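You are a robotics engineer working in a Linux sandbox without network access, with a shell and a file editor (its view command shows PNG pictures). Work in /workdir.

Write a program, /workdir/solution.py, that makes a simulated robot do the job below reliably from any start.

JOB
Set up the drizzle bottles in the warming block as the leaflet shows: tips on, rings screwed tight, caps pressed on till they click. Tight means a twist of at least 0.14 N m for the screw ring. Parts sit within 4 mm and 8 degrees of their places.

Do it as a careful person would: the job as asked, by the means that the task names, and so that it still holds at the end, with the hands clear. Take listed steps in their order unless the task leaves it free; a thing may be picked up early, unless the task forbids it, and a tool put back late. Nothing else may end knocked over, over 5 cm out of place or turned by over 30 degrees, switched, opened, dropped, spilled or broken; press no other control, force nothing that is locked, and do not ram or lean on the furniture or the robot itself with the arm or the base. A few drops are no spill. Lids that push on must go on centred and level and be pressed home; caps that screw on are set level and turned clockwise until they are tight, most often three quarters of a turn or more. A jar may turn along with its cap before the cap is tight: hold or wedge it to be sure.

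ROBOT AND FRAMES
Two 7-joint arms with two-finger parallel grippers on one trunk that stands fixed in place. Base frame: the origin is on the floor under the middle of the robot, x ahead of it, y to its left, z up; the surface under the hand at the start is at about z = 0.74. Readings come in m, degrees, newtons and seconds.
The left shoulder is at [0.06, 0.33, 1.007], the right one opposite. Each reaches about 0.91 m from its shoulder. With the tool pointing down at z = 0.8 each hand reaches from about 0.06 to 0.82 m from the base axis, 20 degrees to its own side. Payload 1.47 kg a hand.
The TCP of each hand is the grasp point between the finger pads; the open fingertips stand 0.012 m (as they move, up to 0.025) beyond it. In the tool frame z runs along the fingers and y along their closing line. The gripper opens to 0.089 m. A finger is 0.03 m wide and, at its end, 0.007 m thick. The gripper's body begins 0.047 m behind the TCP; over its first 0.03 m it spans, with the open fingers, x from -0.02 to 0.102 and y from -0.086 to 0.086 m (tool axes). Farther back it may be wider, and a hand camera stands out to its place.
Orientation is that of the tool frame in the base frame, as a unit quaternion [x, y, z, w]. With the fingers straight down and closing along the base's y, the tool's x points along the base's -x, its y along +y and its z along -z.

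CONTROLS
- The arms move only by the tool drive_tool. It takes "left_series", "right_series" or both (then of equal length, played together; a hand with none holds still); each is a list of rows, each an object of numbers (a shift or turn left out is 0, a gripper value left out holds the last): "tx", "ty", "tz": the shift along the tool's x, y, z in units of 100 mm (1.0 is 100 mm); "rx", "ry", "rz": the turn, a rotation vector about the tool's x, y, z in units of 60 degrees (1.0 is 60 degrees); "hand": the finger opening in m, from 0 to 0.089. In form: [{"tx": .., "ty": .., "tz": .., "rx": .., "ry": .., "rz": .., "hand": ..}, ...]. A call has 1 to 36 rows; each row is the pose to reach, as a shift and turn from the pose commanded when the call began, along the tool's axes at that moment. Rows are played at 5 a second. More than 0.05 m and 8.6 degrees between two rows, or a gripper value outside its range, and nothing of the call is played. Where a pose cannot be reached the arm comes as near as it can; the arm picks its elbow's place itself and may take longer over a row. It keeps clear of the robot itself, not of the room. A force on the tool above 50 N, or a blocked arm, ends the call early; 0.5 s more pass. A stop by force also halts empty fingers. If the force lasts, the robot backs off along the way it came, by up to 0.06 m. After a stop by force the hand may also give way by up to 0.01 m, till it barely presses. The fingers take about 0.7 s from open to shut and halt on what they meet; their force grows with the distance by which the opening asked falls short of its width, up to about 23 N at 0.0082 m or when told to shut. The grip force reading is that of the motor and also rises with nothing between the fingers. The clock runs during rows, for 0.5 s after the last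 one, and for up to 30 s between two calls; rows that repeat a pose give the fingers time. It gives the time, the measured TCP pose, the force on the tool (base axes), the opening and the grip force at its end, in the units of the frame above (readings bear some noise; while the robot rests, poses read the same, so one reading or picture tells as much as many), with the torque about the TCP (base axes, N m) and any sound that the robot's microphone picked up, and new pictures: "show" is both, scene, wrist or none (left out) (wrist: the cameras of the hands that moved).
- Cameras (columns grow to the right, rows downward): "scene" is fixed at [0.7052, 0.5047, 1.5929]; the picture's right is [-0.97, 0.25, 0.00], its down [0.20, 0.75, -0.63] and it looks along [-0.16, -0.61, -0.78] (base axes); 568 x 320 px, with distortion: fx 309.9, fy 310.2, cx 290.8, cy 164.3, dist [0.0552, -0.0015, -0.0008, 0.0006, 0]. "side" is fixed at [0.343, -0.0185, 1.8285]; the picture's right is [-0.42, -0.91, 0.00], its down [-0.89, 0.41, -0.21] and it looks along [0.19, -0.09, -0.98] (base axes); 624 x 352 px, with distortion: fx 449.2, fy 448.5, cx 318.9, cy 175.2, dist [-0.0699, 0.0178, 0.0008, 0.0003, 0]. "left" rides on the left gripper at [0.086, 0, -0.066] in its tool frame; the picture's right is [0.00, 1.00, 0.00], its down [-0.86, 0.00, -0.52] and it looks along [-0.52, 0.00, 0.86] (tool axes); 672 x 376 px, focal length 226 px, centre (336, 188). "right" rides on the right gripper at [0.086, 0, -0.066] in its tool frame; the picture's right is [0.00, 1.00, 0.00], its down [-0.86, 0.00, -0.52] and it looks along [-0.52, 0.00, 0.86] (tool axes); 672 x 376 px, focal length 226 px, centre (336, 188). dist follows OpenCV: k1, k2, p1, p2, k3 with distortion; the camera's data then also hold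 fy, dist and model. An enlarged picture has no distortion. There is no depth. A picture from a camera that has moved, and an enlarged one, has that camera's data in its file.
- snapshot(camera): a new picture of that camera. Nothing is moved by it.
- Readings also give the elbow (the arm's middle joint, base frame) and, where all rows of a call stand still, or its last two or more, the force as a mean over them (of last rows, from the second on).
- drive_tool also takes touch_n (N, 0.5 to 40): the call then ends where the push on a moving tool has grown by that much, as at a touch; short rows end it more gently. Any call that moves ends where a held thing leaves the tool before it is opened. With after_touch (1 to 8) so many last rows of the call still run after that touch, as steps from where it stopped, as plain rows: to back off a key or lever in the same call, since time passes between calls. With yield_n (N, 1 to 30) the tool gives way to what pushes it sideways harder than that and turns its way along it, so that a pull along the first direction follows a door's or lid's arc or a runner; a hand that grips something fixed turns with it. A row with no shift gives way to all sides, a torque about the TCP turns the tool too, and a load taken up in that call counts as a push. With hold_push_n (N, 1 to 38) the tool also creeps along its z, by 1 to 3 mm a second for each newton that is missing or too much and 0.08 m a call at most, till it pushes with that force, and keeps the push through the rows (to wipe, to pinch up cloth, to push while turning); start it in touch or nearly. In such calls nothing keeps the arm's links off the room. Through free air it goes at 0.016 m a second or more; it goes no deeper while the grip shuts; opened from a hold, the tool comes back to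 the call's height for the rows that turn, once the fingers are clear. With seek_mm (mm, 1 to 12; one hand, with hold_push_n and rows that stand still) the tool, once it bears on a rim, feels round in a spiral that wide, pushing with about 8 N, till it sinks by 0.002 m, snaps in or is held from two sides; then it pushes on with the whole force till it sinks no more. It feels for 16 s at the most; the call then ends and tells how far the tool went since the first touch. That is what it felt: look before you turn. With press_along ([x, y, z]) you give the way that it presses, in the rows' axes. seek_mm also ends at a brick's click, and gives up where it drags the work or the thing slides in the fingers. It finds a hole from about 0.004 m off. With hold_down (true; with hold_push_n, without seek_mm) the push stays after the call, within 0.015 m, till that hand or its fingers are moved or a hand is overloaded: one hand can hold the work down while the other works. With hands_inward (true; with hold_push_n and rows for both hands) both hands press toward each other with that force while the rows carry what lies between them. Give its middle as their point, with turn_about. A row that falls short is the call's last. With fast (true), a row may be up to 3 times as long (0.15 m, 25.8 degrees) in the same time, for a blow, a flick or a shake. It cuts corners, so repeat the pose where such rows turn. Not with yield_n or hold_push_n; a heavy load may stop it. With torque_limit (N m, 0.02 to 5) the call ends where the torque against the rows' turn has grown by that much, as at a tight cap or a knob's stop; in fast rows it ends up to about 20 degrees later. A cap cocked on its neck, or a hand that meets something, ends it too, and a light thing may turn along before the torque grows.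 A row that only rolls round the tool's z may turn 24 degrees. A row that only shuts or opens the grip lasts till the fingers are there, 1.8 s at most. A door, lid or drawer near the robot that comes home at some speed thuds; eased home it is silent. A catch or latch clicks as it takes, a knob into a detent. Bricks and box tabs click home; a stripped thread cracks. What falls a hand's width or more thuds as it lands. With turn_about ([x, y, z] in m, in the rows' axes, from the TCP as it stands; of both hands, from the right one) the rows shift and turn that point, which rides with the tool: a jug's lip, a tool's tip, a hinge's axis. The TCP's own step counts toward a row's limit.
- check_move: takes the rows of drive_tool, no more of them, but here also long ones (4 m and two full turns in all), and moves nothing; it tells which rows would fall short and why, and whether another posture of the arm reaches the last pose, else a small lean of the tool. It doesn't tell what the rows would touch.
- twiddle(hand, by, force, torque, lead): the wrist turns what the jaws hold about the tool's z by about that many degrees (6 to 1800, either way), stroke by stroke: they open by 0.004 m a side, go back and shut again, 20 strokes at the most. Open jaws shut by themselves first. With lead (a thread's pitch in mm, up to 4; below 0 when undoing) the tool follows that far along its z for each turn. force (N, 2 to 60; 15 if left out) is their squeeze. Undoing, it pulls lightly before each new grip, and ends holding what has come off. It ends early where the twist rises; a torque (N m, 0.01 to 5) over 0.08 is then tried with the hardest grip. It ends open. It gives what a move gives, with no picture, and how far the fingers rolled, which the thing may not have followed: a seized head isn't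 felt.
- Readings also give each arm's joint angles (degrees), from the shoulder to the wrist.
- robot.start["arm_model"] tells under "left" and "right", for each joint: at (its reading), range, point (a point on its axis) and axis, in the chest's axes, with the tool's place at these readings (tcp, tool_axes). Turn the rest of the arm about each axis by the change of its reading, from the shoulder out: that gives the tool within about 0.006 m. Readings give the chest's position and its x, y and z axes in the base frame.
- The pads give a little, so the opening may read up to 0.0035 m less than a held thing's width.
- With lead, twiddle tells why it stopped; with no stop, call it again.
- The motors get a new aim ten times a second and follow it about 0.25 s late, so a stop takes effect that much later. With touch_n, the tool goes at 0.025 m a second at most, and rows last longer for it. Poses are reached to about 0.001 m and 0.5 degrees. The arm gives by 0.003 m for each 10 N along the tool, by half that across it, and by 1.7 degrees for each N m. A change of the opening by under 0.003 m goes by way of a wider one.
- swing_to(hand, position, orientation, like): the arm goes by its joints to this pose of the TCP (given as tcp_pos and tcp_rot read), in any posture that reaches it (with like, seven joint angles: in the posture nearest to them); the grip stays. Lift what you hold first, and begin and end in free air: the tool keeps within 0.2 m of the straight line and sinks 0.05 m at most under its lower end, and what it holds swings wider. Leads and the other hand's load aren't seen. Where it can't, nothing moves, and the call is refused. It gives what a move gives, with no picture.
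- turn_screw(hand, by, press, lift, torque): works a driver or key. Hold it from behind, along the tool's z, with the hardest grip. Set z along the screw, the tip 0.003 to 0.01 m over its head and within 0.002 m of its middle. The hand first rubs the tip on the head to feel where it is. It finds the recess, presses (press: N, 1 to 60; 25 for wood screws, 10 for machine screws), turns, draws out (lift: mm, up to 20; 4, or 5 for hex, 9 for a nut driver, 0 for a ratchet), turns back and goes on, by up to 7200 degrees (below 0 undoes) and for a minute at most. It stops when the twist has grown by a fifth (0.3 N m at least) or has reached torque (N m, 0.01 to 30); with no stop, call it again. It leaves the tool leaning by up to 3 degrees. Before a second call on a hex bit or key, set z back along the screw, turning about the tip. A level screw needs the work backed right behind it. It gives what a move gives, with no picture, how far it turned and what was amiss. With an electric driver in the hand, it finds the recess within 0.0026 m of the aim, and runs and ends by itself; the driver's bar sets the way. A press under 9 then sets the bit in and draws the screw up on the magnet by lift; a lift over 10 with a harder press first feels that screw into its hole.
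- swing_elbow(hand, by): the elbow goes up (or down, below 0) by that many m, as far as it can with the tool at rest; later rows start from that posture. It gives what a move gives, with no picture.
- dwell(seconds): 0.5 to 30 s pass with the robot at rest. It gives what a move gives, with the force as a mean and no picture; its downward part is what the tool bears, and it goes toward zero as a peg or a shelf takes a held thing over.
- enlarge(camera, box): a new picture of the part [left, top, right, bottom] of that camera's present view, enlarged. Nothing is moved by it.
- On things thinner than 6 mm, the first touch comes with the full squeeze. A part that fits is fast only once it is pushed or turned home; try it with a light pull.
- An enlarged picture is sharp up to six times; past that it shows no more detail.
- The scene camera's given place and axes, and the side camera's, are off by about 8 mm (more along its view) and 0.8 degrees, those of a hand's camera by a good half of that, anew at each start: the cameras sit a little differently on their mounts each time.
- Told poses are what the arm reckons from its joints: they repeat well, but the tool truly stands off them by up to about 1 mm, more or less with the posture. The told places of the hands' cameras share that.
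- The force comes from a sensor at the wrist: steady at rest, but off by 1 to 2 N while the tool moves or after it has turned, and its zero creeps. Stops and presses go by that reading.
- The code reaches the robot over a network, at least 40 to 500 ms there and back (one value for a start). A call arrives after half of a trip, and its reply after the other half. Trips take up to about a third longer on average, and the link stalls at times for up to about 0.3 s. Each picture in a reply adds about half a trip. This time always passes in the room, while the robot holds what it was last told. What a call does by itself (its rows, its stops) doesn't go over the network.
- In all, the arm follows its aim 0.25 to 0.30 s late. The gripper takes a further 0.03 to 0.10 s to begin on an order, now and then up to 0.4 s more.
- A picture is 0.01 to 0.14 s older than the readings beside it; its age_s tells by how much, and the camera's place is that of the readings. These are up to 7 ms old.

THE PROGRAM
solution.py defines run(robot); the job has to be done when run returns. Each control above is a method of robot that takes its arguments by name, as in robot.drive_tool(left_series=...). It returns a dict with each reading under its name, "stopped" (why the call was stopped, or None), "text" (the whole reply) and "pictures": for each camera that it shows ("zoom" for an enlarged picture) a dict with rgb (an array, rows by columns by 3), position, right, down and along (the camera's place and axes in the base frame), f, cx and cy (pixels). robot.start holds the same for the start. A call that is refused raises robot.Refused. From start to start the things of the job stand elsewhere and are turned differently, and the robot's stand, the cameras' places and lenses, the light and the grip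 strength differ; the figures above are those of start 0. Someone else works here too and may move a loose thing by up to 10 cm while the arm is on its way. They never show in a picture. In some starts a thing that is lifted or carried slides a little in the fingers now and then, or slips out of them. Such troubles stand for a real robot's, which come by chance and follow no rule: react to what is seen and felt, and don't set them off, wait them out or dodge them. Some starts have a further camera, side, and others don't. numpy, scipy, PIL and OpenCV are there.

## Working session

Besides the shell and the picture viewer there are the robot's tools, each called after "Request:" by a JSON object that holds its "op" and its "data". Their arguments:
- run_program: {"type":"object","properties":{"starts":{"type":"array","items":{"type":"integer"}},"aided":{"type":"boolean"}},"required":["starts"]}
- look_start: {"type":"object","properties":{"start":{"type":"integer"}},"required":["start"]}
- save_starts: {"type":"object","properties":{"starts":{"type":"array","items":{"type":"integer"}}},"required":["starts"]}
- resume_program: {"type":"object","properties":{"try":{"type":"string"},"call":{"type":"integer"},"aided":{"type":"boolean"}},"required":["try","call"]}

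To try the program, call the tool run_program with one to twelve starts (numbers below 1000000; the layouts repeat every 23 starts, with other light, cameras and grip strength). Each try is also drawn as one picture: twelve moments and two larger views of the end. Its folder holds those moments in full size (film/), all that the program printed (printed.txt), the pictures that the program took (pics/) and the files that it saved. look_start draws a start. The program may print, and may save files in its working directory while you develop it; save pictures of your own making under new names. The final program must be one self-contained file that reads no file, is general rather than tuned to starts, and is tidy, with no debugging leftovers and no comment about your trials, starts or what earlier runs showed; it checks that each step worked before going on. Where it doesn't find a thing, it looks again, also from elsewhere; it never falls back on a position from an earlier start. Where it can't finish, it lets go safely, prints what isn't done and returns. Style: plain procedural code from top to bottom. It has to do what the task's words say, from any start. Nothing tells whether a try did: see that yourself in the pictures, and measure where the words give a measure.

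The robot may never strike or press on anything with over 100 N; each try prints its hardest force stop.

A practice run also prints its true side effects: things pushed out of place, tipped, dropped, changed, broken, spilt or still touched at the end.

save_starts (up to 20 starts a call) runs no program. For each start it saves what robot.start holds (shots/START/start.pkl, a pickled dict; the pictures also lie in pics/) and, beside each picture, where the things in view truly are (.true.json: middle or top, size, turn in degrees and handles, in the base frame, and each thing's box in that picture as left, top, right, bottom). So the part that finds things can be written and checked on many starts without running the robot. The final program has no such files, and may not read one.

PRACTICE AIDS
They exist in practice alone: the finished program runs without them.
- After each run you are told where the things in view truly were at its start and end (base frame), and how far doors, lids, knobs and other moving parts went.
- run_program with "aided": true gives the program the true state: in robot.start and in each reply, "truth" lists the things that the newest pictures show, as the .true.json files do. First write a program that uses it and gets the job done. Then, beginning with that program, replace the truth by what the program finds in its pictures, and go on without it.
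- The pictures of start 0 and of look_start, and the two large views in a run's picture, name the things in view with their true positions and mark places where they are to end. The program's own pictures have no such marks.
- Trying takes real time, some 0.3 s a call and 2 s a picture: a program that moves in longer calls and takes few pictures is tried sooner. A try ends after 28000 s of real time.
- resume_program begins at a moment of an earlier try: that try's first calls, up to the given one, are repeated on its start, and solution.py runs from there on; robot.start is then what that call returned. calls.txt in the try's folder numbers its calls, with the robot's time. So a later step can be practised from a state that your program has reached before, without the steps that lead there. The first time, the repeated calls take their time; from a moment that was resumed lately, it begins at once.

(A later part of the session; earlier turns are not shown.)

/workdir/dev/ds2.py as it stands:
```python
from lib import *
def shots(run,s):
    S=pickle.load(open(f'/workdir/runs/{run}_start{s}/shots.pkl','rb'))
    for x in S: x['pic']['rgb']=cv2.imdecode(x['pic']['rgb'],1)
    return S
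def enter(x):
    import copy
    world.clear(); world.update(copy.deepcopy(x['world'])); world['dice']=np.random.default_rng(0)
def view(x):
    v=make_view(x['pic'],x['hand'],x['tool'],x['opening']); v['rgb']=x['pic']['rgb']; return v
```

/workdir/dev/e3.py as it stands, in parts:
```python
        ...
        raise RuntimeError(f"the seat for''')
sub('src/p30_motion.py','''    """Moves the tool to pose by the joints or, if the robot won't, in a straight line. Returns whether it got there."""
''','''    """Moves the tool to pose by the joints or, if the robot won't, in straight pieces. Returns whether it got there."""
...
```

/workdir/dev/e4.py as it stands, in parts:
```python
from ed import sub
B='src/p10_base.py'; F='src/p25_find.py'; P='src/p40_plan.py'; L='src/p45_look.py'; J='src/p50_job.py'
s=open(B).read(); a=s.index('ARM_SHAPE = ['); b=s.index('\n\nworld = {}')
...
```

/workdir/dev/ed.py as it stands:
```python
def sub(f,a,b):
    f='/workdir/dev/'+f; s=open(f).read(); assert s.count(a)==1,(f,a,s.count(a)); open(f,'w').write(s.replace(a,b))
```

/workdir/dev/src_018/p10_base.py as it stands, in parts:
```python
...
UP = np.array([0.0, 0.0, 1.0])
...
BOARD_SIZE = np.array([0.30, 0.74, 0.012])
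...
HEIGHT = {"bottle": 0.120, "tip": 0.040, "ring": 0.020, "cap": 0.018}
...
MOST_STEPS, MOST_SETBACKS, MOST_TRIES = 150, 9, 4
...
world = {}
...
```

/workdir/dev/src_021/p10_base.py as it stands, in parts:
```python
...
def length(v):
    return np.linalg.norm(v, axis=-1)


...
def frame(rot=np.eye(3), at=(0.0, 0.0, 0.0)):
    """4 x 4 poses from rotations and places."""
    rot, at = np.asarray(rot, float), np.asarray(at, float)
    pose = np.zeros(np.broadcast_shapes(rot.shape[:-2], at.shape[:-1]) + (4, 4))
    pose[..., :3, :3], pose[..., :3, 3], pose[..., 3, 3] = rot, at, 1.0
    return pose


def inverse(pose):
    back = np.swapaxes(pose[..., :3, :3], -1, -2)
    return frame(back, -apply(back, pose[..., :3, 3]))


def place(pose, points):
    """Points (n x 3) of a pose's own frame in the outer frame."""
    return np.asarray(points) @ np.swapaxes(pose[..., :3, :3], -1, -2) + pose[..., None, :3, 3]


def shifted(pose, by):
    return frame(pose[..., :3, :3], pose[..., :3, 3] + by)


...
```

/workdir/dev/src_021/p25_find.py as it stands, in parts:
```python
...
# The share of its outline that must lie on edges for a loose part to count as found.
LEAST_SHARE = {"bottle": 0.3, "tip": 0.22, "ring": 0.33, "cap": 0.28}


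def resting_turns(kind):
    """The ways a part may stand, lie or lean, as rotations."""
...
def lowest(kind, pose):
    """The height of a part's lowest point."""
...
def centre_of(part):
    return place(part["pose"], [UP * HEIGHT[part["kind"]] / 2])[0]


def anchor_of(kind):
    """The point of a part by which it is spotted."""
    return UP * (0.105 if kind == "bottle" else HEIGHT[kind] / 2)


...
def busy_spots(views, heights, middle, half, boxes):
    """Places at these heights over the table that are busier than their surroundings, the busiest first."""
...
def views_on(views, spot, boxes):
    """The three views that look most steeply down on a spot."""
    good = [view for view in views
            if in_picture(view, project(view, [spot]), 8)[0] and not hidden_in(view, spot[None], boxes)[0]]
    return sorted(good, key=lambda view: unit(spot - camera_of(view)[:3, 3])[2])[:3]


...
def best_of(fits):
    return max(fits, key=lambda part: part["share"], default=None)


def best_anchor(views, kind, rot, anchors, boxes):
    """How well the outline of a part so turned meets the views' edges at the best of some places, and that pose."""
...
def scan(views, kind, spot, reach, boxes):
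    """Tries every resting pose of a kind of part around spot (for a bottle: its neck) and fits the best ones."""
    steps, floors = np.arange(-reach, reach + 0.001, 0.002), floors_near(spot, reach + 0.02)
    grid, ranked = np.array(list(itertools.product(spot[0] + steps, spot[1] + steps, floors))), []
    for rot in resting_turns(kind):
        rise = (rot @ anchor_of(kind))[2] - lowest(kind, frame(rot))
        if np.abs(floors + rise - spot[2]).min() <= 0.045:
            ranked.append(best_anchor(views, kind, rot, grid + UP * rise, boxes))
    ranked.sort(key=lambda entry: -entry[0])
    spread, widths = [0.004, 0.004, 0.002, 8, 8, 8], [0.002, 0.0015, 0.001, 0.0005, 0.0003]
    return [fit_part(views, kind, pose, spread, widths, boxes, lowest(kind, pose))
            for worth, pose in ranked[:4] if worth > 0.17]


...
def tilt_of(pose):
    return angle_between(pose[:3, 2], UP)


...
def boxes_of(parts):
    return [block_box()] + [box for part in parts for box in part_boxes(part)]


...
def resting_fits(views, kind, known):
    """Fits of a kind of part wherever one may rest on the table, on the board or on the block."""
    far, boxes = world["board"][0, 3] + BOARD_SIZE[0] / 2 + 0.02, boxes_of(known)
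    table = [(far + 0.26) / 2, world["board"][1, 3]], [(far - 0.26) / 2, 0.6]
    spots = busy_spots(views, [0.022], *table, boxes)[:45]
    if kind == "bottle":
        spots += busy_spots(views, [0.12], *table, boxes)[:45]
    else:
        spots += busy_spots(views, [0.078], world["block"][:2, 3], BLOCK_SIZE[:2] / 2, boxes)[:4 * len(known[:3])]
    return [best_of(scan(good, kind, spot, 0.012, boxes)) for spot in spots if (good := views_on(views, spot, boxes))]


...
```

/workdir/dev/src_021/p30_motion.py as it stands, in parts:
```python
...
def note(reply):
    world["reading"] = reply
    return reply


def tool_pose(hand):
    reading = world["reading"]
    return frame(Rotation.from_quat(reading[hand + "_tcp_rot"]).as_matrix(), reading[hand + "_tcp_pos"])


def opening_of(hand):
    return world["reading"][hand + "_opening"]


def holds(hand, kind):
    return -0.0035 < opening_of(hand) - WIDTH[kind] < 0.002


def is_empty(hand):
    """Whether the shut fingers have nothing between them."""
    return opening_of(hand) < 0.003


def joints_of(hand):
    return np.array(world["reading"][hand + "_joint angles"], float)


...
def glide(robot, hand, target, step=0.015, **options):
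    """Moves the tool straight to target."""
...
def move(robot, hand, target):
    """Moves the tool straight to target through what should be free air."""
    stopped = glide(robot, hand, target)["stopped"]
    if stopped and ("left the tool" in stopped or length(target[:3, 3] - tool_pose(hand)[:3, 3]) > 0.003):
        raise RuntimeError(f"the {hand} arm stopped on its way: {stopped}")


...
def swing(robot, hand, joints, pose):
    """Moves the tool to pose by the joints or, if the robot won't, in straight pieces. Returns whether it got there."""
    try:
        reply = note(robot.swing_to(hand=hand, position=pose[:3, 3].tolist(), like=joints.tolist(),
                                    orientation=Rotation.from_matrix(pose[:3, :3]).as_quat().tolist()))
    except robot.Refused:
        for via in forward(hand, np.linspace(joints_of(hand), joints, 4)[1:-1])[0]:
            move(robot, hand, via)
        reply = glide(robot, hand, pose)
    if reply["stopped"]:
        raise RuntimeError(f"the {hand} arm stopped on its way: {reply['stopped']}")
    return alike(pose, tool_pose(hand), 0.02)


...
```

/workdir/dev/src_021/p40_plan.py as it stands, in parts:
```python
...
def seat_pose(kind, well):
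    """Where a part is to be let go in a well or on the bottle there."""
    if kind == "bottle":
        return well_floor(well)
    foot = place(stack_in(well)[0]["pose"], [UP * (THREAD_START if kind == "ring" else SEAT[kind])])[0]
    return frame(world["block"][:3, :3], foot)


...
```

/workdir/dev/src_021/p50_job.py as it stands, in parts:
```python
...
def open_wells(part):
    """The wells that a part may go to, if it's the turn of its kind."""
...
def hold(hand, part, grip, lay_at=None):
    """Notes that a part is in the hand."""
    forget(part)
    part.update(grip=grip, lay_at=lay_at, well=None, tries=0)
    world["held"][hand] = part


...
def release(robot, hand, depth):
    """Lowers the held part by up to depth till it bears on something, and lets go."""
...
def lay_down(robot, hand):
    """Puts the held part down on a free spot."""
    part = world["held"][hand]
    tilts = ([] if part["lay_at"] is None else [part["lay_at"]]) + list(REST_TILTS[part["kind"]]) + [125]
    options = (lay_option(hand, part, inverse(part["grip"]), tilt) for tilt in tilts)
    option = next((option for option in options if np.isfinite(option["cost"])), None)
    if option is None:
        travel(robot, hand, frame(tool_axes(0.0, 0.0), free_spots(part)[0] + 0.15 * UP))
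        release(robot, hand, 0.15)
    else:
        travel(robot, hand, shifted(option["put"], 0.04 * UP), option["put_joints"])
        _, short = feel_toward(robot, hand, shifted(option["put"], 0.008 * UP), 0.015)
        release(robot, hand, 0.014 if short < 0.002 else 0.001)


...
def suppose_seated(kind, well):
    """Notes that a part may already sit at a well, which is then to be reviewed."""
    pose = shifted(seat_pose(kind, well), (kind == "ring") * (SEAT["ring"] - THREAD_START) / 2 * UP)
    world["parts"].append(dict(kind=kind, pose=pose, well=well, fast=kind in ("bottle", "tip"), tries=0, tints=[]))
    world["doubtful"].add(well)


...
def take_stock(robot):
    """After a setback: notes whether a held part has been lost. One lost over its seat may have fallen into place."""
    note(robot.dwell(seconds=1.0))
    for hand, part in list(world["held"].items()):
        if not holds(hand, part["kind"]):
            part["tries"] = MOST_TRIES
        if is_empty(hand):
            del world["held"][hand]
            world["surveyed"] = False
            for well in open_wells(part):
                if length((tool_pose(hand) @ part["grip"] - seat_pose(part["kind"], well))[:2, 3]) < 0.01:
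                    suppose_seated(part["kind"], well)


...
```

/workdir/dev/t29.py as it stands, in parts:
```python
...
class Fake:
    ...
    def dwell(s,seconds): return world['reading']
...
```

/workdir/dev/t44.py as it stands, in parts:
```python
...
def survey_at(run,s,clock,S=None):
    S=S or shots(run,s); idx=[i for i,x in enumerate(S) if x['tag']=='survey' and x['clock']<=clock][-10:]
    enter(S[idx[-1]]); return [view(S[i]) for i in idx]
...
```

```bash
cd /workdir/dev; cat t44.py; cat t45.py; cat t31.py; cat build.sh; cat dbg.py; cat dbg_drop.py; nproc
```

```text
from ds2 import *
def survey_at(run,s,clock,S=None):
    S=S or shots(run,s); idx=[i for i,x in enumerate(S) if x['tag']=='survey' and x['clock']<=clock][-10:]
    enter(S[idx[-1]]); return [view(S[i]) for i in idx]
if __name__=='__main__':
  for run,s,kind,at,clocks in (('021',207,'tip',(0.699,-0.131,0.76),(391.5,541.6,615.3,746.9)),('021',200,'tip',(0.766,-0.374,0.748),(385.3,)),('021',202,'bottle',(0.638,0.443,0.857),(237.1,)),('021',204,'ring',(0.733,-0.361,0.762),(255,))):
    S=shots(run,s); at=np.array(at)
    for c in clocks:
        V=survey_at(run,s,c,S); known=world['parts']; boxes=boxes_of(known)
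        far=world["board"][0, 3] + BOARD_SIZE[0] / 2 + 0.02
        table = [(far + 0.26) / 2, world["board"][1, 3]], [(far - 0.26) / 2, 0.6]
        spots=busy_spots(V,[0.12 if kind=='bottle' else 0.022],*table,boxes)
        print(s,c,len(spots),'spots near',[(i,((p-at)*1e3).round().tolist(),round(float(busyness(V,p[None,None],boxes)[0,0]),3)) for i,p in enumerate(spots) if length((p-at)[:2])<0.03])
        for p in [at]+[p for p in spots if length((p-at)[:2])<0.03]:
            F=scan(views_on(V,p,boxes),kind,p,0.012,boxes)
            print('    ',[(round(float(f['share']),2),((centre_of(f)-at)*1e3).round().tolist(),round(tilt_of(f['pose']))) for f in F])
from t44 import *
for s,c,at,tilt in ((202,2076.1,(0.642,0.123,0.815),90),(206,1766.1,(0.602,0.036,0.817),0),(205,2003.7,(0.603,0.041,0.815),90)):
    V=survey_at('021',s,c); world['surveyed']=True; robot_boxes.cache_clear(); at=np.array(at); known=list(world['parts']); boxes=boxes_of(known)
    good=views_on(V,at,boxes); F=scan(good,'cap',at,0.012,boxes) if good else []
    print(s,len(good),[(round(float(f['share']),2),((centre_of(f)-at)*1e3).round().tolist(),round(tilt_of(f['pose'])),bool(measured(V,f,boxes)),bool(collides(f,known))) for f in F])
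    spots=busy_spots(V, [0.078], world["block"][:2, 3], BLOCK_SIZE[:2] / 2, boxes); print('   spots',len(spots),[(i,((p-at)*1e3).round().tolist()) for i,p in enumerate(spots) if length(p-at)<0.025])
    for yaw in (0,45,90,135) if tilt else (0,):
        R=turn(UP,yaw)@turn([0,1,0],tilt); p=dict(kind='cap',pose=frame(R,at-R[:,2]*0.009),well=None,tries=0); world['parts']=known+[p]
        pl=plan_for(p); print('   yaw',yaw,pl and (pl['hand'],pl['well'],round(pl['cost'],1),pl['opening'],pl['pick'][:3,2].round(2)))
from ds2 import *
import resource
for a in sys.argv[1:]:
    run,s=a.split(':'); S=shots(run,s); n=next(i for i,x in enumerate(S) if x['tag']!='survey'); enter(S[n]); world['parts']=[]
    T={(t['name'],tuple(t['centre'])) for x in S[:n] for t in (x['truth'] or []) if t['name'] in KIND}
    V=[view(x) for x in S[:n]]; t0=time.process_time(); F=find_parts(V,[],False); out=[]
    for p in F:
        d=min(length(centre_of(p)-c) for k,c in T if KIND[k]==p['kind'])
        out.append(f"{p['kind'][0]}{(filling_of(p) or '?')[0] if p['kind']=='bottle' else ''}{p['share']:.2f}"+(f"!{d*1000:.0f}" if d>0.006 else ''))
    print(a,len(F),' '.join(out),f"{time.process_time()-t0:.0f}s",resource.getrusage(0).ru_maxrss//1024,flush=True)
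#!/bin/sh
cd /workdir/dev; cat src/p*.py $1 > ../solution.py; python -m pyflakes ../solution.py 2>/dev/null; python -c "import ast;ast.parse(open('/workdir/solution.py').read())"; wc -l ../solution.py


# ======== development hooks
import resource, pickle, time, sys, traceback
np.set_printoptions(precision=1,suppress=True,linewidth=170)
_LOG=open('log.txt','w'); SHOTS=[]; LAST={'truth':[],'fit':None}
KINDS={'drizzle bottle':'bottle','piping tip':'tip','screw ring':'ring','tip cap':'cap'}
def log(*a):
    print(f"{world.get('reading',{}).get('clock',0):6.1f}",*a,file=_LOG,flush=True)
def pack(p):
    q=dict(p); q['rgb']=cv2.imencode('.png',p['rgb'])[1]; return q
def col(p): return filling_of(p) if p['kind']=='bottle' else ''
def mm(v): return np.round(np.asarray(v)*1e3,1)
def err(part):
    T=[t for t in LAST['truth'] if KINDS.get(t['name'])==part['kind']]
    if not T: return ''
    c=centre_of(part); t=min(T,key=lambda t:length(np.array(t['centre'])-c))
    return f"err{mm(c-np.array(t['centre']))} tilt {tilt_of(part['pose']):.0f}/{t['tilt']}"
def snap_world():
    import copy
    return copy.deepcopy({k:v for k,v in world.items() if k not in('reading','dice')}|{'reading':{k:v for k,v in world['reading'].items() if k!='pictures'}})
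def hook(name,before=None,after=None):
    f=globals()[name]
    def g(*a,**k):
        s=before(*a,**k) if before else None
        r=f(*a,**k)
        if after: after(r,s,*a,**k)
        return r
    globals()[name]=g
class Spy:
    def __init__(s,r): s.r=r; s.Refused=r.Refused; s.start=r.start
    def __getattr__(s,n):
        f=getattr(s.r,n)
        def g(**k):
            try: r=f(**k)
            except s.Refused as e: log('   REFUSED',n,str(e)[:300]); raise
            if r.get('truth'): LAST['truth']=r['truth']
            if 'leant' in r['text']: log('   LEANT',n,[l for l in r['text'].splitlines() if 'leant' in l])
            if n=='enlarge':
                h=k['camera']; st=[x.name for x in traceback.extract_stack()]
                tag=[x for x in st if x in('survey','look_closely','find_well','find_stack','find_grip','inspect')][-1]
                SHOTS.append(dict(tag=tag,hand=h,pic=pack(r['pictures']['zoom']),tool=tool_pose(h),opening=opening_of(h),truth=r.get('truth'),world=snap_world(),clock=world['reading']['clock']))
            elif n=='twiddle': log('   twiddle',r.get('fingers rolled'),r.get('strokes'),r['stopped'],r.get('heard'),r[k['hand']+'_tcp_pos'],r[k['hand']+'_ft_force'],r[k['hand']+'_joint angles'][6])
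            else:
                if r['stopped'] and 'as much as was asked' not in r['stopped']: log('   STOPPED',n,r['stopped'][:250])
                if r.get('heard'): log('   heard',r['heard'])
                odd=[l for l in r['text'].splitlines() if not l.startswith(('clock','left_','right_','chest','stop','heard','truth','fingers rolled','strokes','left joints allow','right joints allow'))]
                if odd: log('   ODD',n,[l[:200] for l in odd])
                if 0 and 'short' in r['text'] or 'near as' in r['text']: log('   TEXT',[l for l in r['text'].splitlines() if 'short' in l or 'near as' in l])
            return r
        return g
def plan_txt(p):
    t=p['tool']; return f"{p['hand']} w{p['well']} c{p['cost']:.1f} pick{angle_between(p['pick'][:3,2],-UP):.0f} b{np.degrees(np.arctan2(t[0,2],-t[2,2])):.0f}"+(' PINCH' if p['opening']!=OPEN_FOR[p['part']['kind']] else '')
def after_survey(r,s,robot):
    log('survey',world['labels'],'block',mm(world['block'][:3,3]),f"cpu{time.process_time()-s:.0f}")
    LAST['truth']=[t for x in SHOTS if x['tag']=='survey' and x['truth'] for t in x['truth']][-200:]
    for p in world['parts']:
        if p['well'] is None: log('   ',p['kind'],col(p),f"{p['share']:.2f}",mm(centre_of(p)).round(),f"t{tilt_of(p['pose']):.0f}",err(p))
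hook('survey',lambda robot:time.process_time(),after_survey)
hook('take_up',lambda robot,part,plan:log('TAKE',part['kind'],col(part),mm(centre_of(part)).round(),f"t{tilt_of(part['pose']):.0f}",plan_txt(plan)),
     lambda r,s,robot,part,plan:log('   held',[(h,opening_of(h)) for h in world['held']]))
hook('poise',None,lambda r,s,*a:log('   plan',plan_txt(r)))
hook('polish',None,lambda r,s,*a:LAST.update(fit=r))
hook('fit_near',None,lambda r,s,*a:LAST.update(fit=r))
hook('look_closely',lambda robot,hand,part:centre_of(part),lambda r,s,robot,hand,part:log(f"   close #{len(SHOTS)-2} {LAST['fit']['share']:.2f} moved{mm(centre_of(part)-s)}",col(part),err(part)))
hook('seat',lambda robot,hand,o:log('SEAT',world['held'][hand]['kind'],hand,o['well'],f"c{o['cost']:.1f}"))
hook('lay_down',lambda robot,hand:log('LAY',world['held'][hand]['kind'],world['held'][hand]['lay_at']))
hook('tighten',lambda robot,ring:log('TIGHTEN',ring['well']))
hook('take_off',lambda robot,p:log('TAKE OFF',p['kind'],p['well']))
hook('roll_over',lambda *a:log('ROLL OVER'))
hook('tip_shows',None,lambda r,s,*a:LAST['share']<0.4 and log('   tip_shows',round(LAST['share'],2)))
hook('fit_edges',None,lambda r,s,*a,**k:LAST.update(share=r[1]))
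hook('clear_way',None,lambda r,s,hand,t,n:r is None and log('   NO WAY',hand,mm(t[:3,3]),joints_of(hand)))
hook('review',lambda robot,w:log('REVIEW',w))
def seat_at(well): return (stack_in(well)[-1]['pose'] if stack_in(well) else world['block'])[:3,3].copy()
for _n in('find_well','find_stack'): hook(_n,lambda robot,hand,well:seat_at(well),lambda r,s,robot,hand,well:log(f"   seat #{len(SHOTS)-2}",r,f"moved{mm(seat_at(well)-s)}",*([f"{LAST['fit']['share']:.2f}",err(stack_in(well)[-1])] if stack_in(well) else [round(LAST['share'],2),mm(world['block'][:3,3])])))
def held_now(hand): p=world['held'][hand]; return dict(p,pose=tool_pose(hand)@p['grip'])
hook('find_grip',lambda robot,hand:held_now(hand),lambda r,s,robot,hand:log(f"   grip #{len(SHOTS)-1} {LAST['fit']['share']:.2f} moved{mm(centre_of(held_now(hand))-centre_of(s))} turned{angle_between(s['pose'][:3,2],held_now(hand)['pose'][:3,2]):.1f}",'prior',err(s),'fit',err(held_now(hand))))
hook('inspect',lambda robot,hand,part:centre_of(part),lambda r,s,robot,hand,part:log(f"   inspect #{len(SHOTS)-2} {LAST['fit']['share']:.2f}",None if r is None else mm(r),f"moved{mm(centre_of(part)-s)[:2]}",err(LAST['fit'])))
hook('feel_toward',None,lambda r,s,robot,hand,*a:(r[0]['stopped'] or r[1]>0.002) and log(f"   feel short {mm(r[1])} F{r[0][hand+'_ft_force']} open {opening_of(hand)}",'touch' if r[0]['stopped'] else ''))
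hook('take_stock',lambda robot:log('SETBACK',sys.exc_info()[1]))
_run=run
def run(robot):
    try: _run(Spy(robot))
    except Exception: log(traceback.format_exc()); print('CRASH',traceback.format_exc()[-200:])
    log('END',steps_left(),f"cpu{time.process_time():.0f}",'MB',resource.getrusage(0).ru_maxrss//1024)
    pickle.dump(SHOTS,open('shots.pkl','wb'))


# ======== development hooks
import resource, pickle, time, sys, traceback
np.set_printoptions(precision=1,suppress=True,linewidth=170)
_LOG=open('log.txt','w'); SHOTS=[]; LAST={'truth':[],'fit':None}
KINDS={'drizzle bottle':'bottle','piping tip':'tip','screw ring':'ring','tip cap':'cap'}
def log(*a):
    print(f"{world.get('reading',{}).get('clock',0):6.1f}",*a,file=_LOG,flush=True)
def pack(p):
    q=dict(p); q['rgb']=cv2.imencode('.png',p['rgb'])[1]; return q
def col(p): return filling_of(p) if p['kind']=='bottle' else ''
def mm(v): return np.round(np.asarray(v)*1e3,1)
def err(part):
    T=[t for t in LAST['truth'] if KINDS.get(t['name'])==part['kind']]
    if not T: return ''
    c=centre_of(part); t=min(T,key=lambda t:length(np.array(t['centre'])-c))
    return f"err{mm(c-np.array(t['centre']))} tilt {tilt_of(part['pose']):.0f}/{t['tilt']}"
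def snap_world():
    import copy
    return copy.deepcopy({k:v for k,v in world.items() if k not in('reading','dice')}|{'reading':{k:v for k,v in world['reading'].items() if k!='pictures'}})
def hook(name,before=None,after=None):
    f=globals()[name]
    def g(*a,**k):
        s=before(*a,**k) if before else None
        r=f(*a,**k)
        if after: after(r,s,*a,**k)
        return r
    globals()[name]=g
class Spy:
    def __init__(s,r): s.r=r; s.Refused=r.Refused; s.start=r.start
    def __getattr__(s,n):
        f=getattr(s.r,n)
        def g(**k):
            try: r=f(**k)
            except s.Refused as e: log('   REFUSED',n,str(e)[:300]); raise
            if r.get('truth'): LAST['truth']=r['truth']
            if 'leant' in r['text']: log('   LEANT',n,[l for l in r['text'].splitlines() if 'leant' in l])
            if n=='enlarge':
                h=k['camera']; st=[x.name for x in traceback.extract_stack()]
                tag=[x for x in st if x in('survey','look_closely','find_well','find_stack','find_grip','inspect')][-1]
                SHOTS.append(dict(tag=tag,hand=h,pic=pack(r['pictures']['zoom']),tool=tool_pose(h),opening=opening_of(h),truth=r.get('truth'),world=snap_world(),clock=world['reading']['clock']))
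            elif n=='twiddle': log('   twiddle',r.get('fingers rolled'),r.get('strokes'),r['stopped'],r.get('heard'),r[k['hand']+'_tcp_pos'],r[k['hand']+'_ft_force'],r[k['hand']+'_joint angles'][6])
            else:
                if r['stopped'] and 'as much as was asked' not in r['stopped']: log('   STOPPED',n,r['stopped'][:250])
                if r.get('heard'): log('   heard',r['heard'])
                odd=[l for l in r['text'].splitlines() if not l.startswith(('clock','left_','right_','chest','stop','heard','truth','fingers rolled','strokes','left joints allow','right joints allow'))]
                if odd: log('   ODD',n,[l[:200] for l in odd])
                if 0 and 'short' in r['text'] or 'near as' in r['text']: log('   TEXT',[l for l in r['text'].splitlines() if 'short' in l or 'near as' in l])
            return r
        return g
def plan_txt(p):
    t=p['tool']; return f"{p['hand']} w{p['well']} c{p['cost']:.1f} pick{angle_between(p['pick'][:3,2],-UP):.0f} b{np.degrees(np.arctan2(t[0,2],-t[2,2])):.0f}"+(' PINCH' if p['opening']!=OPEN_FOR[p['part']['kind']] else '')
def after_survey(r,s,robot):
    log('survey',world['labels'],'block',mm(world['block'][:3,3]),f"cpu{time.process_time()-s:.0f}")
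    LAST['truth']=[t for x in SHOTS if x['tag']=='survey' and x['truth'] for t in x['truth']][-200:]
    for p in world['parts']:
        if p['well'] is None: log('   ',p['kind'],col(p),f"{p['share']:.2f}",mm(centre_of(p)).round(),f"t{tilt_of(p['pose']):.0f}",err(p))
hook('survey',lambda robot:time.process_time(),after_survey)
hook('take_up',lambda robot,part,plan:log('TAKE',part['kind'],col(part),mm(centre_of(part)).round(),f"t{tilt_of(part['pose']):.0f}",plan_txt(plan)),
     lambda r,s,robot,part,plan:log('   held',[(h,opening_of(h)) for h in world['held']]))
hook('poise',None,lambda r,s,*a:log('   plan',plan_txt(r)))
hook('polish',None,lambda r,s,*a:LAST.update(fit=r))
hook('fit_near',None,lambda r,s,*a:LAST.update(fit=r))
hook('look_closely',lambda robot,hand,part:centre_of(part),lambda r,s,robot,hand,part:log(f"   close #{len(SHOTS)-2} {LAST['fit']['share']:.2f} moved{mm(centre_of(part)-s)}",col(part),err(part)))
hook('seat',lambda robot,hand,o:log('SEAT',world['held'][hand]['kind'],hand,o['well'],f"c{o['cost']:.1f}"))
hook('lay_down',lambda robot,hand:log('LAY',world['held'][hand]['kind'],world['held'][hand]['lay_at']))
hook('tighten',lambda robot,ring:log('TIGHTEN',ring['well']))
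hook('take_off',lambda robot,p:log('TAKE OFF',p['kind'],p['well']))
hook('roll_over',lambda *a:log('ROLL OVER'))
hook('tip_shows',None,lambda r,s,*a:LAST['share']<0.4 and log('   tip_shows',round(LAST['share'],2)))
hook('fit_edges',None,lambda r,s,*a,**k:LAST.update(share=r[1]))
hook('clear_way',None,lambda r,s,hand,t,n:r is None and log('   NO WAY',hand,mm(t[:3,3]),joints_of(hand)))
hook('review',lambda robot,w:log('REVIEW',w))
def seat_at(well): return (stack_in(well)[-1]['pose'] if stack_in(well) else world['block'])[:3,3].copy()
for _n in('find_well','find_stack'): hook(_n,lambda robot,hand,well:seat_at(well),lambda r,s,robot,hand,well:log(f"   seat #{len(SHOTS)-2}",r,f"moved{mm(seat_at(well)-s)}",*([f"{LAST['fit']['share']:.2f}",err(stack_in(well)[-1])] if stack_in(well) else [round(LAST['share'],2),mm(world['block'][:3,3])])))
def held_now(hand): p=world['held'][hand]; return dict(p,pose=tool_pose(hand)@p['grip'])
hook('find_grip',lambda robot,hand:held_now(hand),lambda r,s,robot,hand:log(f"   grip #{len(SHOTS)-1} {LAST['fit']['share']:.2f} moved{mm(centre_of(held_now(hand))-centre_of(s))} turned{angle_between(s['pose'][:3,2],held_now(hand)['pose'][:3,2]):.1f}",'prior',err(s),'fit',err(held_now(hand))))
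hook('inspect',lambda robot,hand,part:centre_of(part),lambda r,s,robot,hand,part:log(f"   inspect #{len(SHOTS)-2} {LAST['fit']['share']:.2f}",None if r is None else mm(r),f"moved{mm(centre_of(part)-s)[:2]}",err(LAST['fit'])))
hook('feel_toward',None,lambda r,s,robot,hand,*a:(r[0]['stopped'] or r[1]>0.002) and log(f"   feel short {mm(r[1])} F{r[0][hand+'_ft_force']} open {opening_of(hand)}",'touch' if r[0]['stopped'] else ''))
hook('take_stock',lambda robot:log('SETBACK',sys.exc_info()[1]))
_run=run
def run(robot):
    try: _run(Spy(robot))
    except Exception: log(traceback.format_exc()); print('CRASH',traceback.format_exc()[-200:])
    log('END',steps_left(),f"cpu{time.process_time():.0f}",'MB',resource.getrusage(0).ru_maxrss//1024)
    pickle.dump(SHOTS,open('shots.pkl','wb'))
# ---- practice only: parts are dropped on purpose near their seats
CNT={}; RNG=[]
def maybe_drop(robot,hand):
    if not RNG:
        RNG.append(np.random.default_rng(int(abs(robot.start['left_tcp_pos'][0]*1e4+robot.start['right_tcp_pos'][1]*1e6))+DROP_SEED))
        RNG.append({'bottle':set(RNG[0].choice(4,2,replace=False)+1),**{k:{RNG[0].integers(1,4)} for k in('tip','ring','cap')}})
    rng,when=RNG; k=world['held'][hand]['kind']; CNT[k]=CNT.get(k,0)+1
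    if CNT[k] not in when[k]: return
    for _ in range(20):
        a=rng.uniform(0,6.283); r=rng.uniform(0.004,0.035) if k=='bottle' else rng.uniform(0.002,0.04)
        to=shifted(tool_pose(hand),[r*np.cos(a),r*np.sin(a),rng.uniform(0,0.02)])
        if clearance(to,carried_balls(hand),obstacles())>0.006: break
    else: to=tool_pose(hand)
    d=to[:3,3]-tool_pose(hand)[:3,3]; glide(robot,hand,to)
    log('INJECT drop',k,mm(d)); set_opening(robot,hand,opening_of(hand)+0.012); set_opening(robot,hand,0.0)
    log('   opening',opening_of(hand))
    raise RuntimeError('injected drop')
DROP_SEED=0
for _n in('find_well','find_stack'): hook(_n,lambda robot,hand,well:maybe_drop(robot,hand))
hook('press_home',lambda robot,p:log('PRESS HOME',p['well']))
hook('suppose_seated',lambda *a:log('SUPPOSE',a))
hook('perched_fits',None,lambda r,s,v,kind,known:log('   perched',kind,[(round(float(f['share']),2),mm(centre_of(f)).round().tolist(),round(tilt_of(f['pose']))) for f in sorted(filter(None,r),key=lambda f:-f['share'])[:3]]))
def truth_near(r,s,robot):
    T={}
    for x in SHOTS[-10:]:
        for t in x['truth'] or []:
            if t['name'] in KINDS: T[KINDS[t['name']],tuple(t['centre'])]=t['tilt']
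    for (k,c),tilt in T.items():
        if not any(p['kind']==k and length(centre_of(p)-c)<0.008 for p in world['parts']): log('    MISSED',k,c,tilt)
hook('survey',None,truth_near)
2
```

```bash
cd /workdir/dev; export OMP_NUM_THREADS=1 OPENBLAS_NUM_THREADS=1
cat > t46.py <<'E'
from t44 import *
import time
for run,s,kind,at,clocks in (('021',207,'tip',(0.699,-0.131,0.76),(391.5,541.6,615.3,746.9)),):
    S=shots(run,s); at=np.array(at)
    for c in clocks:
        V=survey_at(run,s,c,S); known=world['parts']; boxes=boxes_of(known)
        far=world["board"][0, 3] + BOARD_SIZE[0] / 2 + 0.02
        table = [(far + 0.26) / 2, world["board"][1, 3]], [(far - 0.26) / 2, 0.6]
        spots=busy_spots(V,[0.022],*table,boxes)
        near=[(i,p) for i,p in enumerate(spots) if length((p-at)[:2])<0.035]
        print(s,c,len(spots),[(i,((p-at)*1e3).round().tolist()) for i,p in near])
        for reach in (0.012,0.018,0.022):
          for i,p in near:
            t0=time.process_time(); F=scan(views_on(V,p,boxes),kind,p,reach,boxes)
            print('    ',reach,i,f'{time.process_time()-t0:.2f}s',[(round(float(f['share']),2),((centre_of(f)-at)*1e3).round().tolist(),round(tilt_of(f['pose']))) for f in F])
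E
python t46.py
```

```text
207 391.5 40 [(13, [21.0, -6.0, 2.0]), (18, [-19.0, 2.0, 2.0])]
     0.012 13 0.21s [(0.19, [9.0, -15.0, 1.0], 102), (0.15, [9.0, 8.0, 13.0], 9), (0.18, [10.0, -10.0, 2.0], 112), (0.12, [10.0, 1.0, 1.0], 106)]
     0.012 18 0.18s [(0.11, [-8.0, -7.0, 12.0], 3), (0.12, [-10.0, -10.0, 0.0], 103), (0.11, [-15.0, -11.0, 1.0], 102)]
     0.018 13 0.23s [(0.25, [6.0, -11.0, 12.0], 2), (0.19, [9.0, -15.0, 1.0], 102), (0.16, [16.0, 14.0, 2.0], 96), (0.21, [2.0, -7.0, 1.0], 102)]
     0.018 18 0.24s [(0.14, [-4.0, 21.0, 1.0], 104), (0.14, [2.0, 19.0, 1.0], 102), (0.2, [-3.0, -7.0, 2.0], 101), (0.08, [2.0, -12.0, 13.0], 7)]
     0.022 13 0.26s [(0.17, [13.0, 17.0, 1.0], 103), (0.25, [6.0, -11.0, 12.0], 2), (0.15, [16.0, 15.0, 1.0], 101), (0.19, [9.0, -15.0, 1.0], 102)]
     0.022 18 0.26s [(0.15, [4.0, 19.0, 1.0], 102), (0.14, [3.0, 19.0, 1.0], 102), (0.3, [1.0, -1.0, 1.0], 108), (0.25, [6.0, -11.0, 13.0], 2)]
207 541.6 31 [(7, [17.0, -10.0, 2.0]), (13, [-15.0, 2.0, 2.0])]
     0.012 7 0.22s [(0.2, [11.0, -1.0, 11.0], 1), (0.17, [10.0, -16.0, -1.0], 105), (0.14, [8.0, -16.0, 0.0], 100), (0.14, [14.0, -14.0, 0.0], 106)]
     0.012 13 0.22s [(0.22, [-2.0, -6.0, 1.0], 106), (0.1, [-2.0, -4.0, 13.0], 5), (0.09, [-5.0, -11.0, 1.0], 103), (0.2, [-2.0, -6.0, 2.0], 107)]
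     0.018 7 0.24s [(0.34, [1.0, -2.0, 1.0], 105), (0.2, [11.0, -1.0, 11.0], 1), (0.17, [10.0, -16.0, -1.0], 105), (0.24, [1.0, 2.0, 1.0], 101)]
     0.018 13 0.24s [(0.11, [4.0, 19.0, 1.0], 101), (0.39, [0.0, -2.0, 2.0], 107), (0.11, [-2.0, 20.0, 0.0], 104), (0.13, [7.0, -16.0, 1.0], 108)]
     0.022 7 0.29s [(0.34, [1.0, -2.0, 1.0], 105), (0.2, [11.0, -1.0, 11.0], 1), (0.17, [10.0, -16.0, -1.0], 105), (0.24, [1.0, 2.0, 1.0], 101)]
     0.022 13 0.29s [(0.12, [5.0, 19.0, 1.0], 101), (0.39, [0.0, -2.0, 2.0], 107), (0.15, [12.0, 17.0, 2.0], 100), (0.17, [9.0, -16.0, 1.0], 105)]
207 615.3 33 [(8, [17.0, -10.0, 2.0]), (13, [-15.0, 2.0, 2.0])]
     0.012 8 0.22s [(0.14, [7.0, -10.0, 15.0], 7), (0.16, [10.0, -16.0, -1.0], 105), (0.13, [8.0, -16.0, -1.0], 100), (0.16, [16.0, -13.0, 0.0], 105)]
     0.012 13 0.22s [(0.18, [-2.0, -7.0, 0.0], 104), (0.1, [-2.0, -4.0, 12.0], 5), (0.06, [-2.0, -12.0, -0.0], 105), (0.19, [-1.0, -7.0, 1.0], 106)]
     0.018 8 0.26s [(0.35, [1.0, -2.0, 1.0], 104), (0.14, [7.0, -10.0, 15.0], 7), (0.16, [10.0, -16.0, -1.0], 105), (0.23, [2.0, 2.0, 1.0], 102)]
     0.018 13 0.27s [(0.35, [1.0, -2.0, 1.0], 104), (0.11, [4.0, 19.0, -1.0], 103), (0.09, [4.0, 19.0, -0.0], 107), (0.34, [1.0, -2.0, 0.0], 105)]
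     0.022 8 0.27s [(0.35, [1.0, -2.0, 1.0], 104), (0.14, [7.0, -10.0, 15.0], 7), (0.16, [10.0, -16.0, -1.0], 105), (0.23, [2.0, 2.0, 1.0], 102)]
     0.022 13 0.27s [(0.1, [5.0, 19.0, -1.0], 103), (0.35, [1.0, -2.0, 1.0], 104), (0.11, [8.0, 20.0, -1.0], 105), (0.14, [7.0, -10.0, 15.0], 7)]
207 746.9 33 [(8, [17.0, -10.0, 2.0]), (12, [-15.0, 2.0, 2.0])]
     0.012 8 0.23s [(0.17, [10.0, -16.0, 1.0], 105), (0.14, [5.0, -11.0, 12.0], 1), (0.13, [8.0, -16.0, -0.0], 109), (0.16, [12.0, -14.0, 0.0], 110)]
     0.012 12 0.22s [(0.21, [-1.0, -6.0, 2.0], 107), (0.08, [-2.0, -5.0, 13.0], 4), (0.16, [-1.0, -7.0, 2.0], 107), (0.11, [-8.0, -12.0, 0.0], 104)]
     0.018 8 0.23s [(0.32, [1.0, -2.0, 2.0], 106), (0.17, [10.0, -16.0, 1.0], 105), (0.14, [5.0, -11.0, 12.0], 1), (0.14, [3.0, -22.0, 4.0], 90)]
     0.018 12 0.24s [(0.11, [4.0, 19.0, 1.0], 101), (0.32, [1.0, -2.0, 2.0], 105), (0.1, [2.0, 20.0, 1.0], 100), (0.1, [3.0, -5.0, 14.0], 7)]
     0.022 8 0.24s [(0.32, [1.0, -2.0, 2.0], 106), (0.15, [16.0, 13.0, 0.0], 101), (0.17, [10.0, -16.0, 1.0], 105), (0.14, [5.0, -11.0, 12.0], 1)]
     0.022 12 0.25s [(0.11, [5.0, 19.0, 1.0], 101), (0.11, [7.0, -11.0, 13.0], 6), (0.12, [7.0, 21.0, -1.0], 101), (0.32, [1.0, -2.0, 2.0], 105)]
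```

```bash
cd /workdir/dev; export OMP_NUM_THREADS=1 OPENBLAS_NUM_THREADS=1
cat > /tmp/e.py <<'E'
import sys; sys.path.insert(0,'/workdir/dev')
from ed import sub
f='src/p25_find.py'
sub(f,'''LEAST_SHARE = {"bottle": 0.3, "tip": 0.22, "ring": 0.33, "cap": 0.28}
''','''LEAST_SHARE = {"bottle": 0.3, "tip": 0.22, "ring": 0.33, "cap": 0.28}
# How far the busiest place of a part's picture may lie from the point by which it is spotted.
SPOT_REACH = {"bottle": 0.016, "tip": 0.022, "ring": 0.014, "cap": 0.012}
''')
sub(f,'''    grid, ranked = np.array(list(itertools.product(spot[0] + steps, spot[1] + steps, floors))), []
    for rot in resting_turns(kind):
        rise = (rot @ anchor_of(kind))[2] - lowest(kind, frame(rot))
        if np.abs(floors + rise - spot[2]).min() <= 0.045:
            ranked.append(best_anchor(views, kind, rot, grid + UP * rise, boxes))
''','''    grid, ranked = np.array(list(itertools.product(spot[0] + steps, spot[1] + steps, floors))), []
    for rot in resting_turns(kind):
        anchors = grid + UP * ((rot @ anchor_of(kind))[2] - lowest(kind, frame(rot)))
        near = np.abs(anchors[:, 2] - spot[2]) <= 0.045
        if near.any():
            ranked.append(best_anchor(views, kind, rot, anchors[near], boxes))
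''')
sub(f,'''    return [best_of(scan(good, kind, spot, 0.012, boxes)) for spot in spots if (good := views_on(views, spot, boxes))]
''','''    return [best_of(scan(good, kind, spot, SPOT_REACH[kind], boxes))
            for spot in spots if (good := views_on(views, spot, boxes))]
''')
f='src/p30_motion.py'
sub(f,'''def joints_of(hand):''','''def has_slipped(hand):
    """Whether the fingers have closed since they took what they hold."""
    return hand in world["held"] and world["held"][hand]["width"] - opening_of(hand) > 0.005


def check_load(hand):
    if has_slipped(hand):
        raise RuntimeError(f"a {world['held'][hand]['kind']} has slipped")


def joints_of(hand):''')
sub(f,'''    stopped = glide(robot, hand, target)["stopped"]
    if stopped and ("left the tool" in stopped or length(target[:3, 3] - tool_pose(hand)[:3, 3]) > 0.003):
''','''    stopped = glide(robot, hand, target)["stopped"]
    check_load(hand)
    if stopped and ("left the tool" in stopped or length(target[:3, 3] - tool_pose(hand)[:3, 3]) > 0.003):
''')
sub(f,'''        reply = glide(robot, hand, pose)
    if reply["stopped"]:
''','''        reply = glide(robot, hand, pose)
    check_load(hand)
    if reply["stopped"]:
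''')
f='src/p50_job.py'
sub(f,'''    part.update(grip=grip, lay_at=lay_at, well=None, tries=0)
''','''    part.update(grip=grip, width=opening_of(hand), sag=0.0, lay_at=lay_at, well=None, tries=0)
''')
sub(f,'''        release(robot, hand, 0.014 if short < 0.002 else 0.001)
''','''        release(robot, hand, 0.014 + part["sag"] if short < 0.002 else 0.001)
''')
sub(f,'''    """After a setback: notes whether a held part has been lost. One lost over its seat may have fallen into place."""
    note(robot.dwell(seconds=1.0))
    for hand, part in list(world["held"].items()):
        if not holds(hand, part["kind"]):
            part["tries"] = MOST_TRIES
        if is_empty(hand):
            del world["held"][hand]
            world["surveyed"] = False
            for well in open_wells(part):
                if length((tool_pose(hand) @ part["grip"] - seat_pose(part["kind"], well))[:2, 3]) < 0.01:
                    suppose_seated(part["kind"], well)
''','''    """After a setback: notes whether a held part has been lost or hangs by a narrower stretch, and so lower.

    One lost over its seat may have fallen into place."""
    note(robot.dwell(seconds=1.0))
    for hand, part in list(world["held"].items()):
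        tool = tool_pose(hand)
        if not holds(hand, part["kind"]):
            part["tries"] = MOST_TRIES
        if is_empty(hand):
            del world["held"][hand]
            world["surveyed"] = False
            for well in open_wells(part):
                if length((tool @ part["grip"] - seat_pose(part["kind"], well))[:2, 3]) < 0.01:
                    suppose_seated(part["kind"], well)
        elif has_slipped(hand):
            sag = 0.42 * HEIGHT[part["kind"]] - part["sag"]
            part.update(grip=inverse(tool) @ shifted(tool @ part["grip"], -sag * UP), width=opening_of(hand),
                        sag=part["sag"] + sag)
            glide(robot, hand, shifted(tool, sag * UP))
''')
E
python /tmp/e.py; grep -n "def \|class " lib.py ds2.py fake.py | head -50; cat t29.py; (python t31.py 015:29 015:41 015:30 > o31.txt &  python t31.py 014:17 012:22 > o1.txt; wait); cat o31.txt o1.txt
```

```text
lib.py:5:def views_of(d):
lib.py:11:def setup(s):
lib.py:28:def draw(v,kind,pose,img=None,col=(0,255,0),z=1):
lib.py:35:def truth_world(s,rng=np.random.default_rng(0)):
lib.py:52:def seat_all(kinds):
ds2.py:2:def shots(run,s):
ds2.py:6:def enter(x):
ds2.py:9:def view(x):
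fake.py:2:class Fake:
fake.py:3:    class Refused(Exception): pass
fake.py:4:    def __init__(s): s.legs=[]
fake.py:5:    def swing_to(s,hand,position,like,orientation):
import lib
from lib import *
G=lib.__dict__
class Fake:
    class Refused(Exception): pass
    def put(s,hand,pose,joints=None):
        if joints is None:
            j,c=postures(hand,pose[None],joints_of(hand)); joints=j[0] if np.isfinite(c[0]) else joints_of(hand)
            if not np.isfinite(c[0]): print('   glide out of reach',sys._getframe(4).f_code.co_name,sys._getframe(5).f_code.co_name)
        path=joints_of(hand)+np.linspace(0.1,1,10)[:,None]*(np.array(joints)-joints_of(hand)); T,M=forward(hand,path); wb=[(frame(at=[0.5, board[1,3]-0.87, 1.0]), [1.0, 0.2, 1.0])]
        g=arm_clearance(hand,path,wb).min(),clearance(T,carried_balls(hand),wb).min()
        if min(g)<0.03: print('   near wall',np.round(g,3).tolist(),[sys._getframe(k).f_code.co_name for k in (3,4,5)],np.round(joints_of(hand)),np.round(joints),pose[:3,3])
        s.wall=min(getattr(s,'wall',9),arm_clearance(hand,path,wb).min(),clearance(T,carried_balls(hand),wb).min())
        r=dict(world['reading']); r[hand+'_tcp_pos']=pose[:3,3]; r[hand+'_tcp_rot']=Rotation.from_matrix(pose[:3,:3]).as_quat(); r[hand+'_joint angles']=joints; r['stopped']=None; r['heard']='snap'
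        return r
    def swing_to(s,hand,position,like,orientation): return s.put(hand,frame(Rotation.from_quat(orientation).as_matrix(),position),like)
    def dwell(s,seconds): return world['reading']
    def twiddle(s,hand,**k): return dict(world['reading'],stopped='torque asked for')
    def drive_tool(s,**k):
        hand='left' if 'left_series' in k else 'right'; row=k[hand+'_series'][-1]
        if 'hand' in row:
            o=row['hand']
            if o==0: o=WIDTH[min(world['parts'],key=lambda p:length(centre_of(p)-tool_pose(hand)[:3,3]-0.018*tool_pose(hand)[:3,2])+0.02*(p['well'] is not None and p['kind']!='ring'))['kind']]
            return dict(world['reading'],**{hand+'_opening':o},stopped=None)
        return s.put(hand,tool_pose(hand)@frame(Rotation.from_rotvec(np.array([row[a] for a in('rx','ry','rz')])*60,degrees=True).as_matrix(),np.array([row[a] for a in('tx','ty','tz')])/10))
G['look']=lambda *a:{}
G['look_closely']=lambda robot,hand,part:look_twice(robot,hand,centre_of(part),0.04,thing_boxes([part]))
G['fit_block']=lambda *a:world['block']
G['find_stack']=lambda robot,hand,well:bool(look_twice(robot,hand,well_floor(well)[:3,3]+0.13*UP,0.04,[]))
G['find_grip']=lambda *a:None
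G['inspect']=lambda robot,hand,part:0.0*len(look_twice(robot,hand,centre_of(part),0.04,[]))
G['spot_block']=lambda *a:world['block']; G['calibrate']=lambda h,v,b:b; G['find_parts']=lambda v,k,fallen:P if not k else k; G['read_labels']=lambda *a:['pink','white','dark']
cw=clear_way; stat=[]
def clear_way2(hand,t,n):
    r=cw(hand,t,n); who=sys._getframe(2).f_code.co_name
    if r is None: print('   NO WAY',who,hand,t[:3,3],tool_pose(hand)[:3,3])
    else:
        f=way_faults(hand,r)[1]; stat.append(len(r))
        if f>0.012: print('   lack',who,hand,round(f,3),len(r))
    return r
G['clear_way']=clear_way2
tu=take_up; seq=[]
def take_up2(robot,part,plan):
    seq.append(part['kind'][0]+('' if plan['well'] is not None else '~' if plan['opening']==OPEN_FOR[part['kind']] else '^')+(f"({plan['cost']:.0f})" if plan['cost']>5 else '')); tu(robot,part,plan)
G['take_up']=take_up2
for s in map(int,sys.argv[2:]):
    rng=np.random.default_rng(int(sys.argv[1])+s); t0=time.time()
    truth_world(s,rng); P=world['parts']; blk,board=world['block'],world['board']; R=Fake(); R.start=world['reading']
    tints=list(rng.permutation(np.array([[.3,.3,.3],[1,1,1],[1,.6,.8]])))
    for p in P: p.update(tries=0,floor=0.74,tints=[tints.pop()] if p['kind']=='bottle' else [])
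    G['begin'](R); world['block']=blk; G['begin_']=G['begin']; G['begin']=lambda r:None; stat.clear()
    seq.clear(); print('==',s); run(R); print('   ',*seq); G['begin']=G['begin_']; print('   wall',round(R.wall,3),np.bincount(stat),round(time.time()-t0),'s',flush=True)
015:29 12 bd0.61 bp0.60 bw0.54 r0.57 r0.56 r0.53 c0.74 c0.74 c0.49 t0.54 t0.47 t0.42 72s 501
015:41 12 bd0.67 bw0.60 bp0.43 r0.64 r0.64 r0.63 c0.84 c0.83 c0.72 t0.68 t0.52 t0.46 70s 536
015:30 12 bd0.54 bp0.46 bw0.46 r0.62 r0.58 r0.58 c0.75 c0.66 c0.57 t0.57 t0.54 t0.42 73s 536
014:17 12 bp0.55 bw0.55 bd0.47 r0.62 r0.59 r0.59 c0.82 c0.71 c0.52 t0.62 t0.54 t0.53 70s 422
012:22 12 bd0.60 bp0.57 bw0.50 r0.71 r0.66 r0.51 c0.76 c0.74 c0.59 t0.57 t0.51 t0.51 68s 422
```

```bash
cd /workdir/dev; diff dbg.py dbg_b.py; ls /workdir; ls /workdir/tries 2>/dev/null | tail; grep -h "held \[" /workdir/*/021*/*/log.txt 2>/dev/null | head -5
```

```text
87a88,99
> _steps_left=steps_left
> def steps_left(): return [s for s in _steps_left() if s[0]=='bottle']
> _feel=feel_toward
> def feel_toward(robot,hand,target,*a):
>     r=_feel(robot,hand,target,*a)
>     if r[0]['stopped'] and hand in world['held']:
>         h=held_now(hand); b=inverse(world['block'])@h['pose']
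>         log('     foot in block',mm(b[:3,3]),'axis',mm(b[:3,2]),'T',r[0][hand+'_ft_torque'])
>         z=robot.r.snapshot(camera=hand)
>         T=[t for t in z.get('truth',[]) if t['name']=='drizzle bottle' or 'block' in t['name']]
>         log('     truth',[(t['name'],t['centre'],t.get('tilt'),t.get('yaw')) for t in T if length(np.array(t['centre'])-centre_of(h))<0.13],'believed',mm(centre_of(h)),round(tilt_of(h['pose']),1))
>     return r
dev
pics
runs
shots
solution.py
start0
```

```bash
cd /workdir/dev; cat ds2.py; export OMP_NUM_THREADS=1 OPENBLAS_NUM_THREADS=1; timeout 500 python t29.py 5 0 3 7 2>&1 | tail -30
```

```text
from lib import *
def shots(run,s):
    S=pickle.load(open(f'/workdir/runs/{run}_start{s}/shots.pkl','rb'))
    for x in S: x['pic']['rgb']=cv2.imdecode(x['pic']['rgb'],1)
    return S
def enter(x):
    import copy
    world.clear(); world.update(copy.deepcopy(x['world'])); world['dice']=np.random.default_rng(0)
def view(x):
    v=make_view(x['pic'],x['hand'],x['tool'],x['opening']); v['rgb']=x['pic']['rgb']; return v
== 0
All three bottles are set up.
    b b b t t t(6) r r r c c c
   wall 0.086 [ 0  0 43 12  3] 39 s
== 3
All three bottles are set up.
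    c~ b b b t t t r r r c c c
   wall 0.061 [ 0  0 48 11  4] 31 s
== 7
All three bottles are set up.
    c~ b b b t t t r r r c c c
   wall 0.062 [ 0  0 41 16  2] 33 s
```

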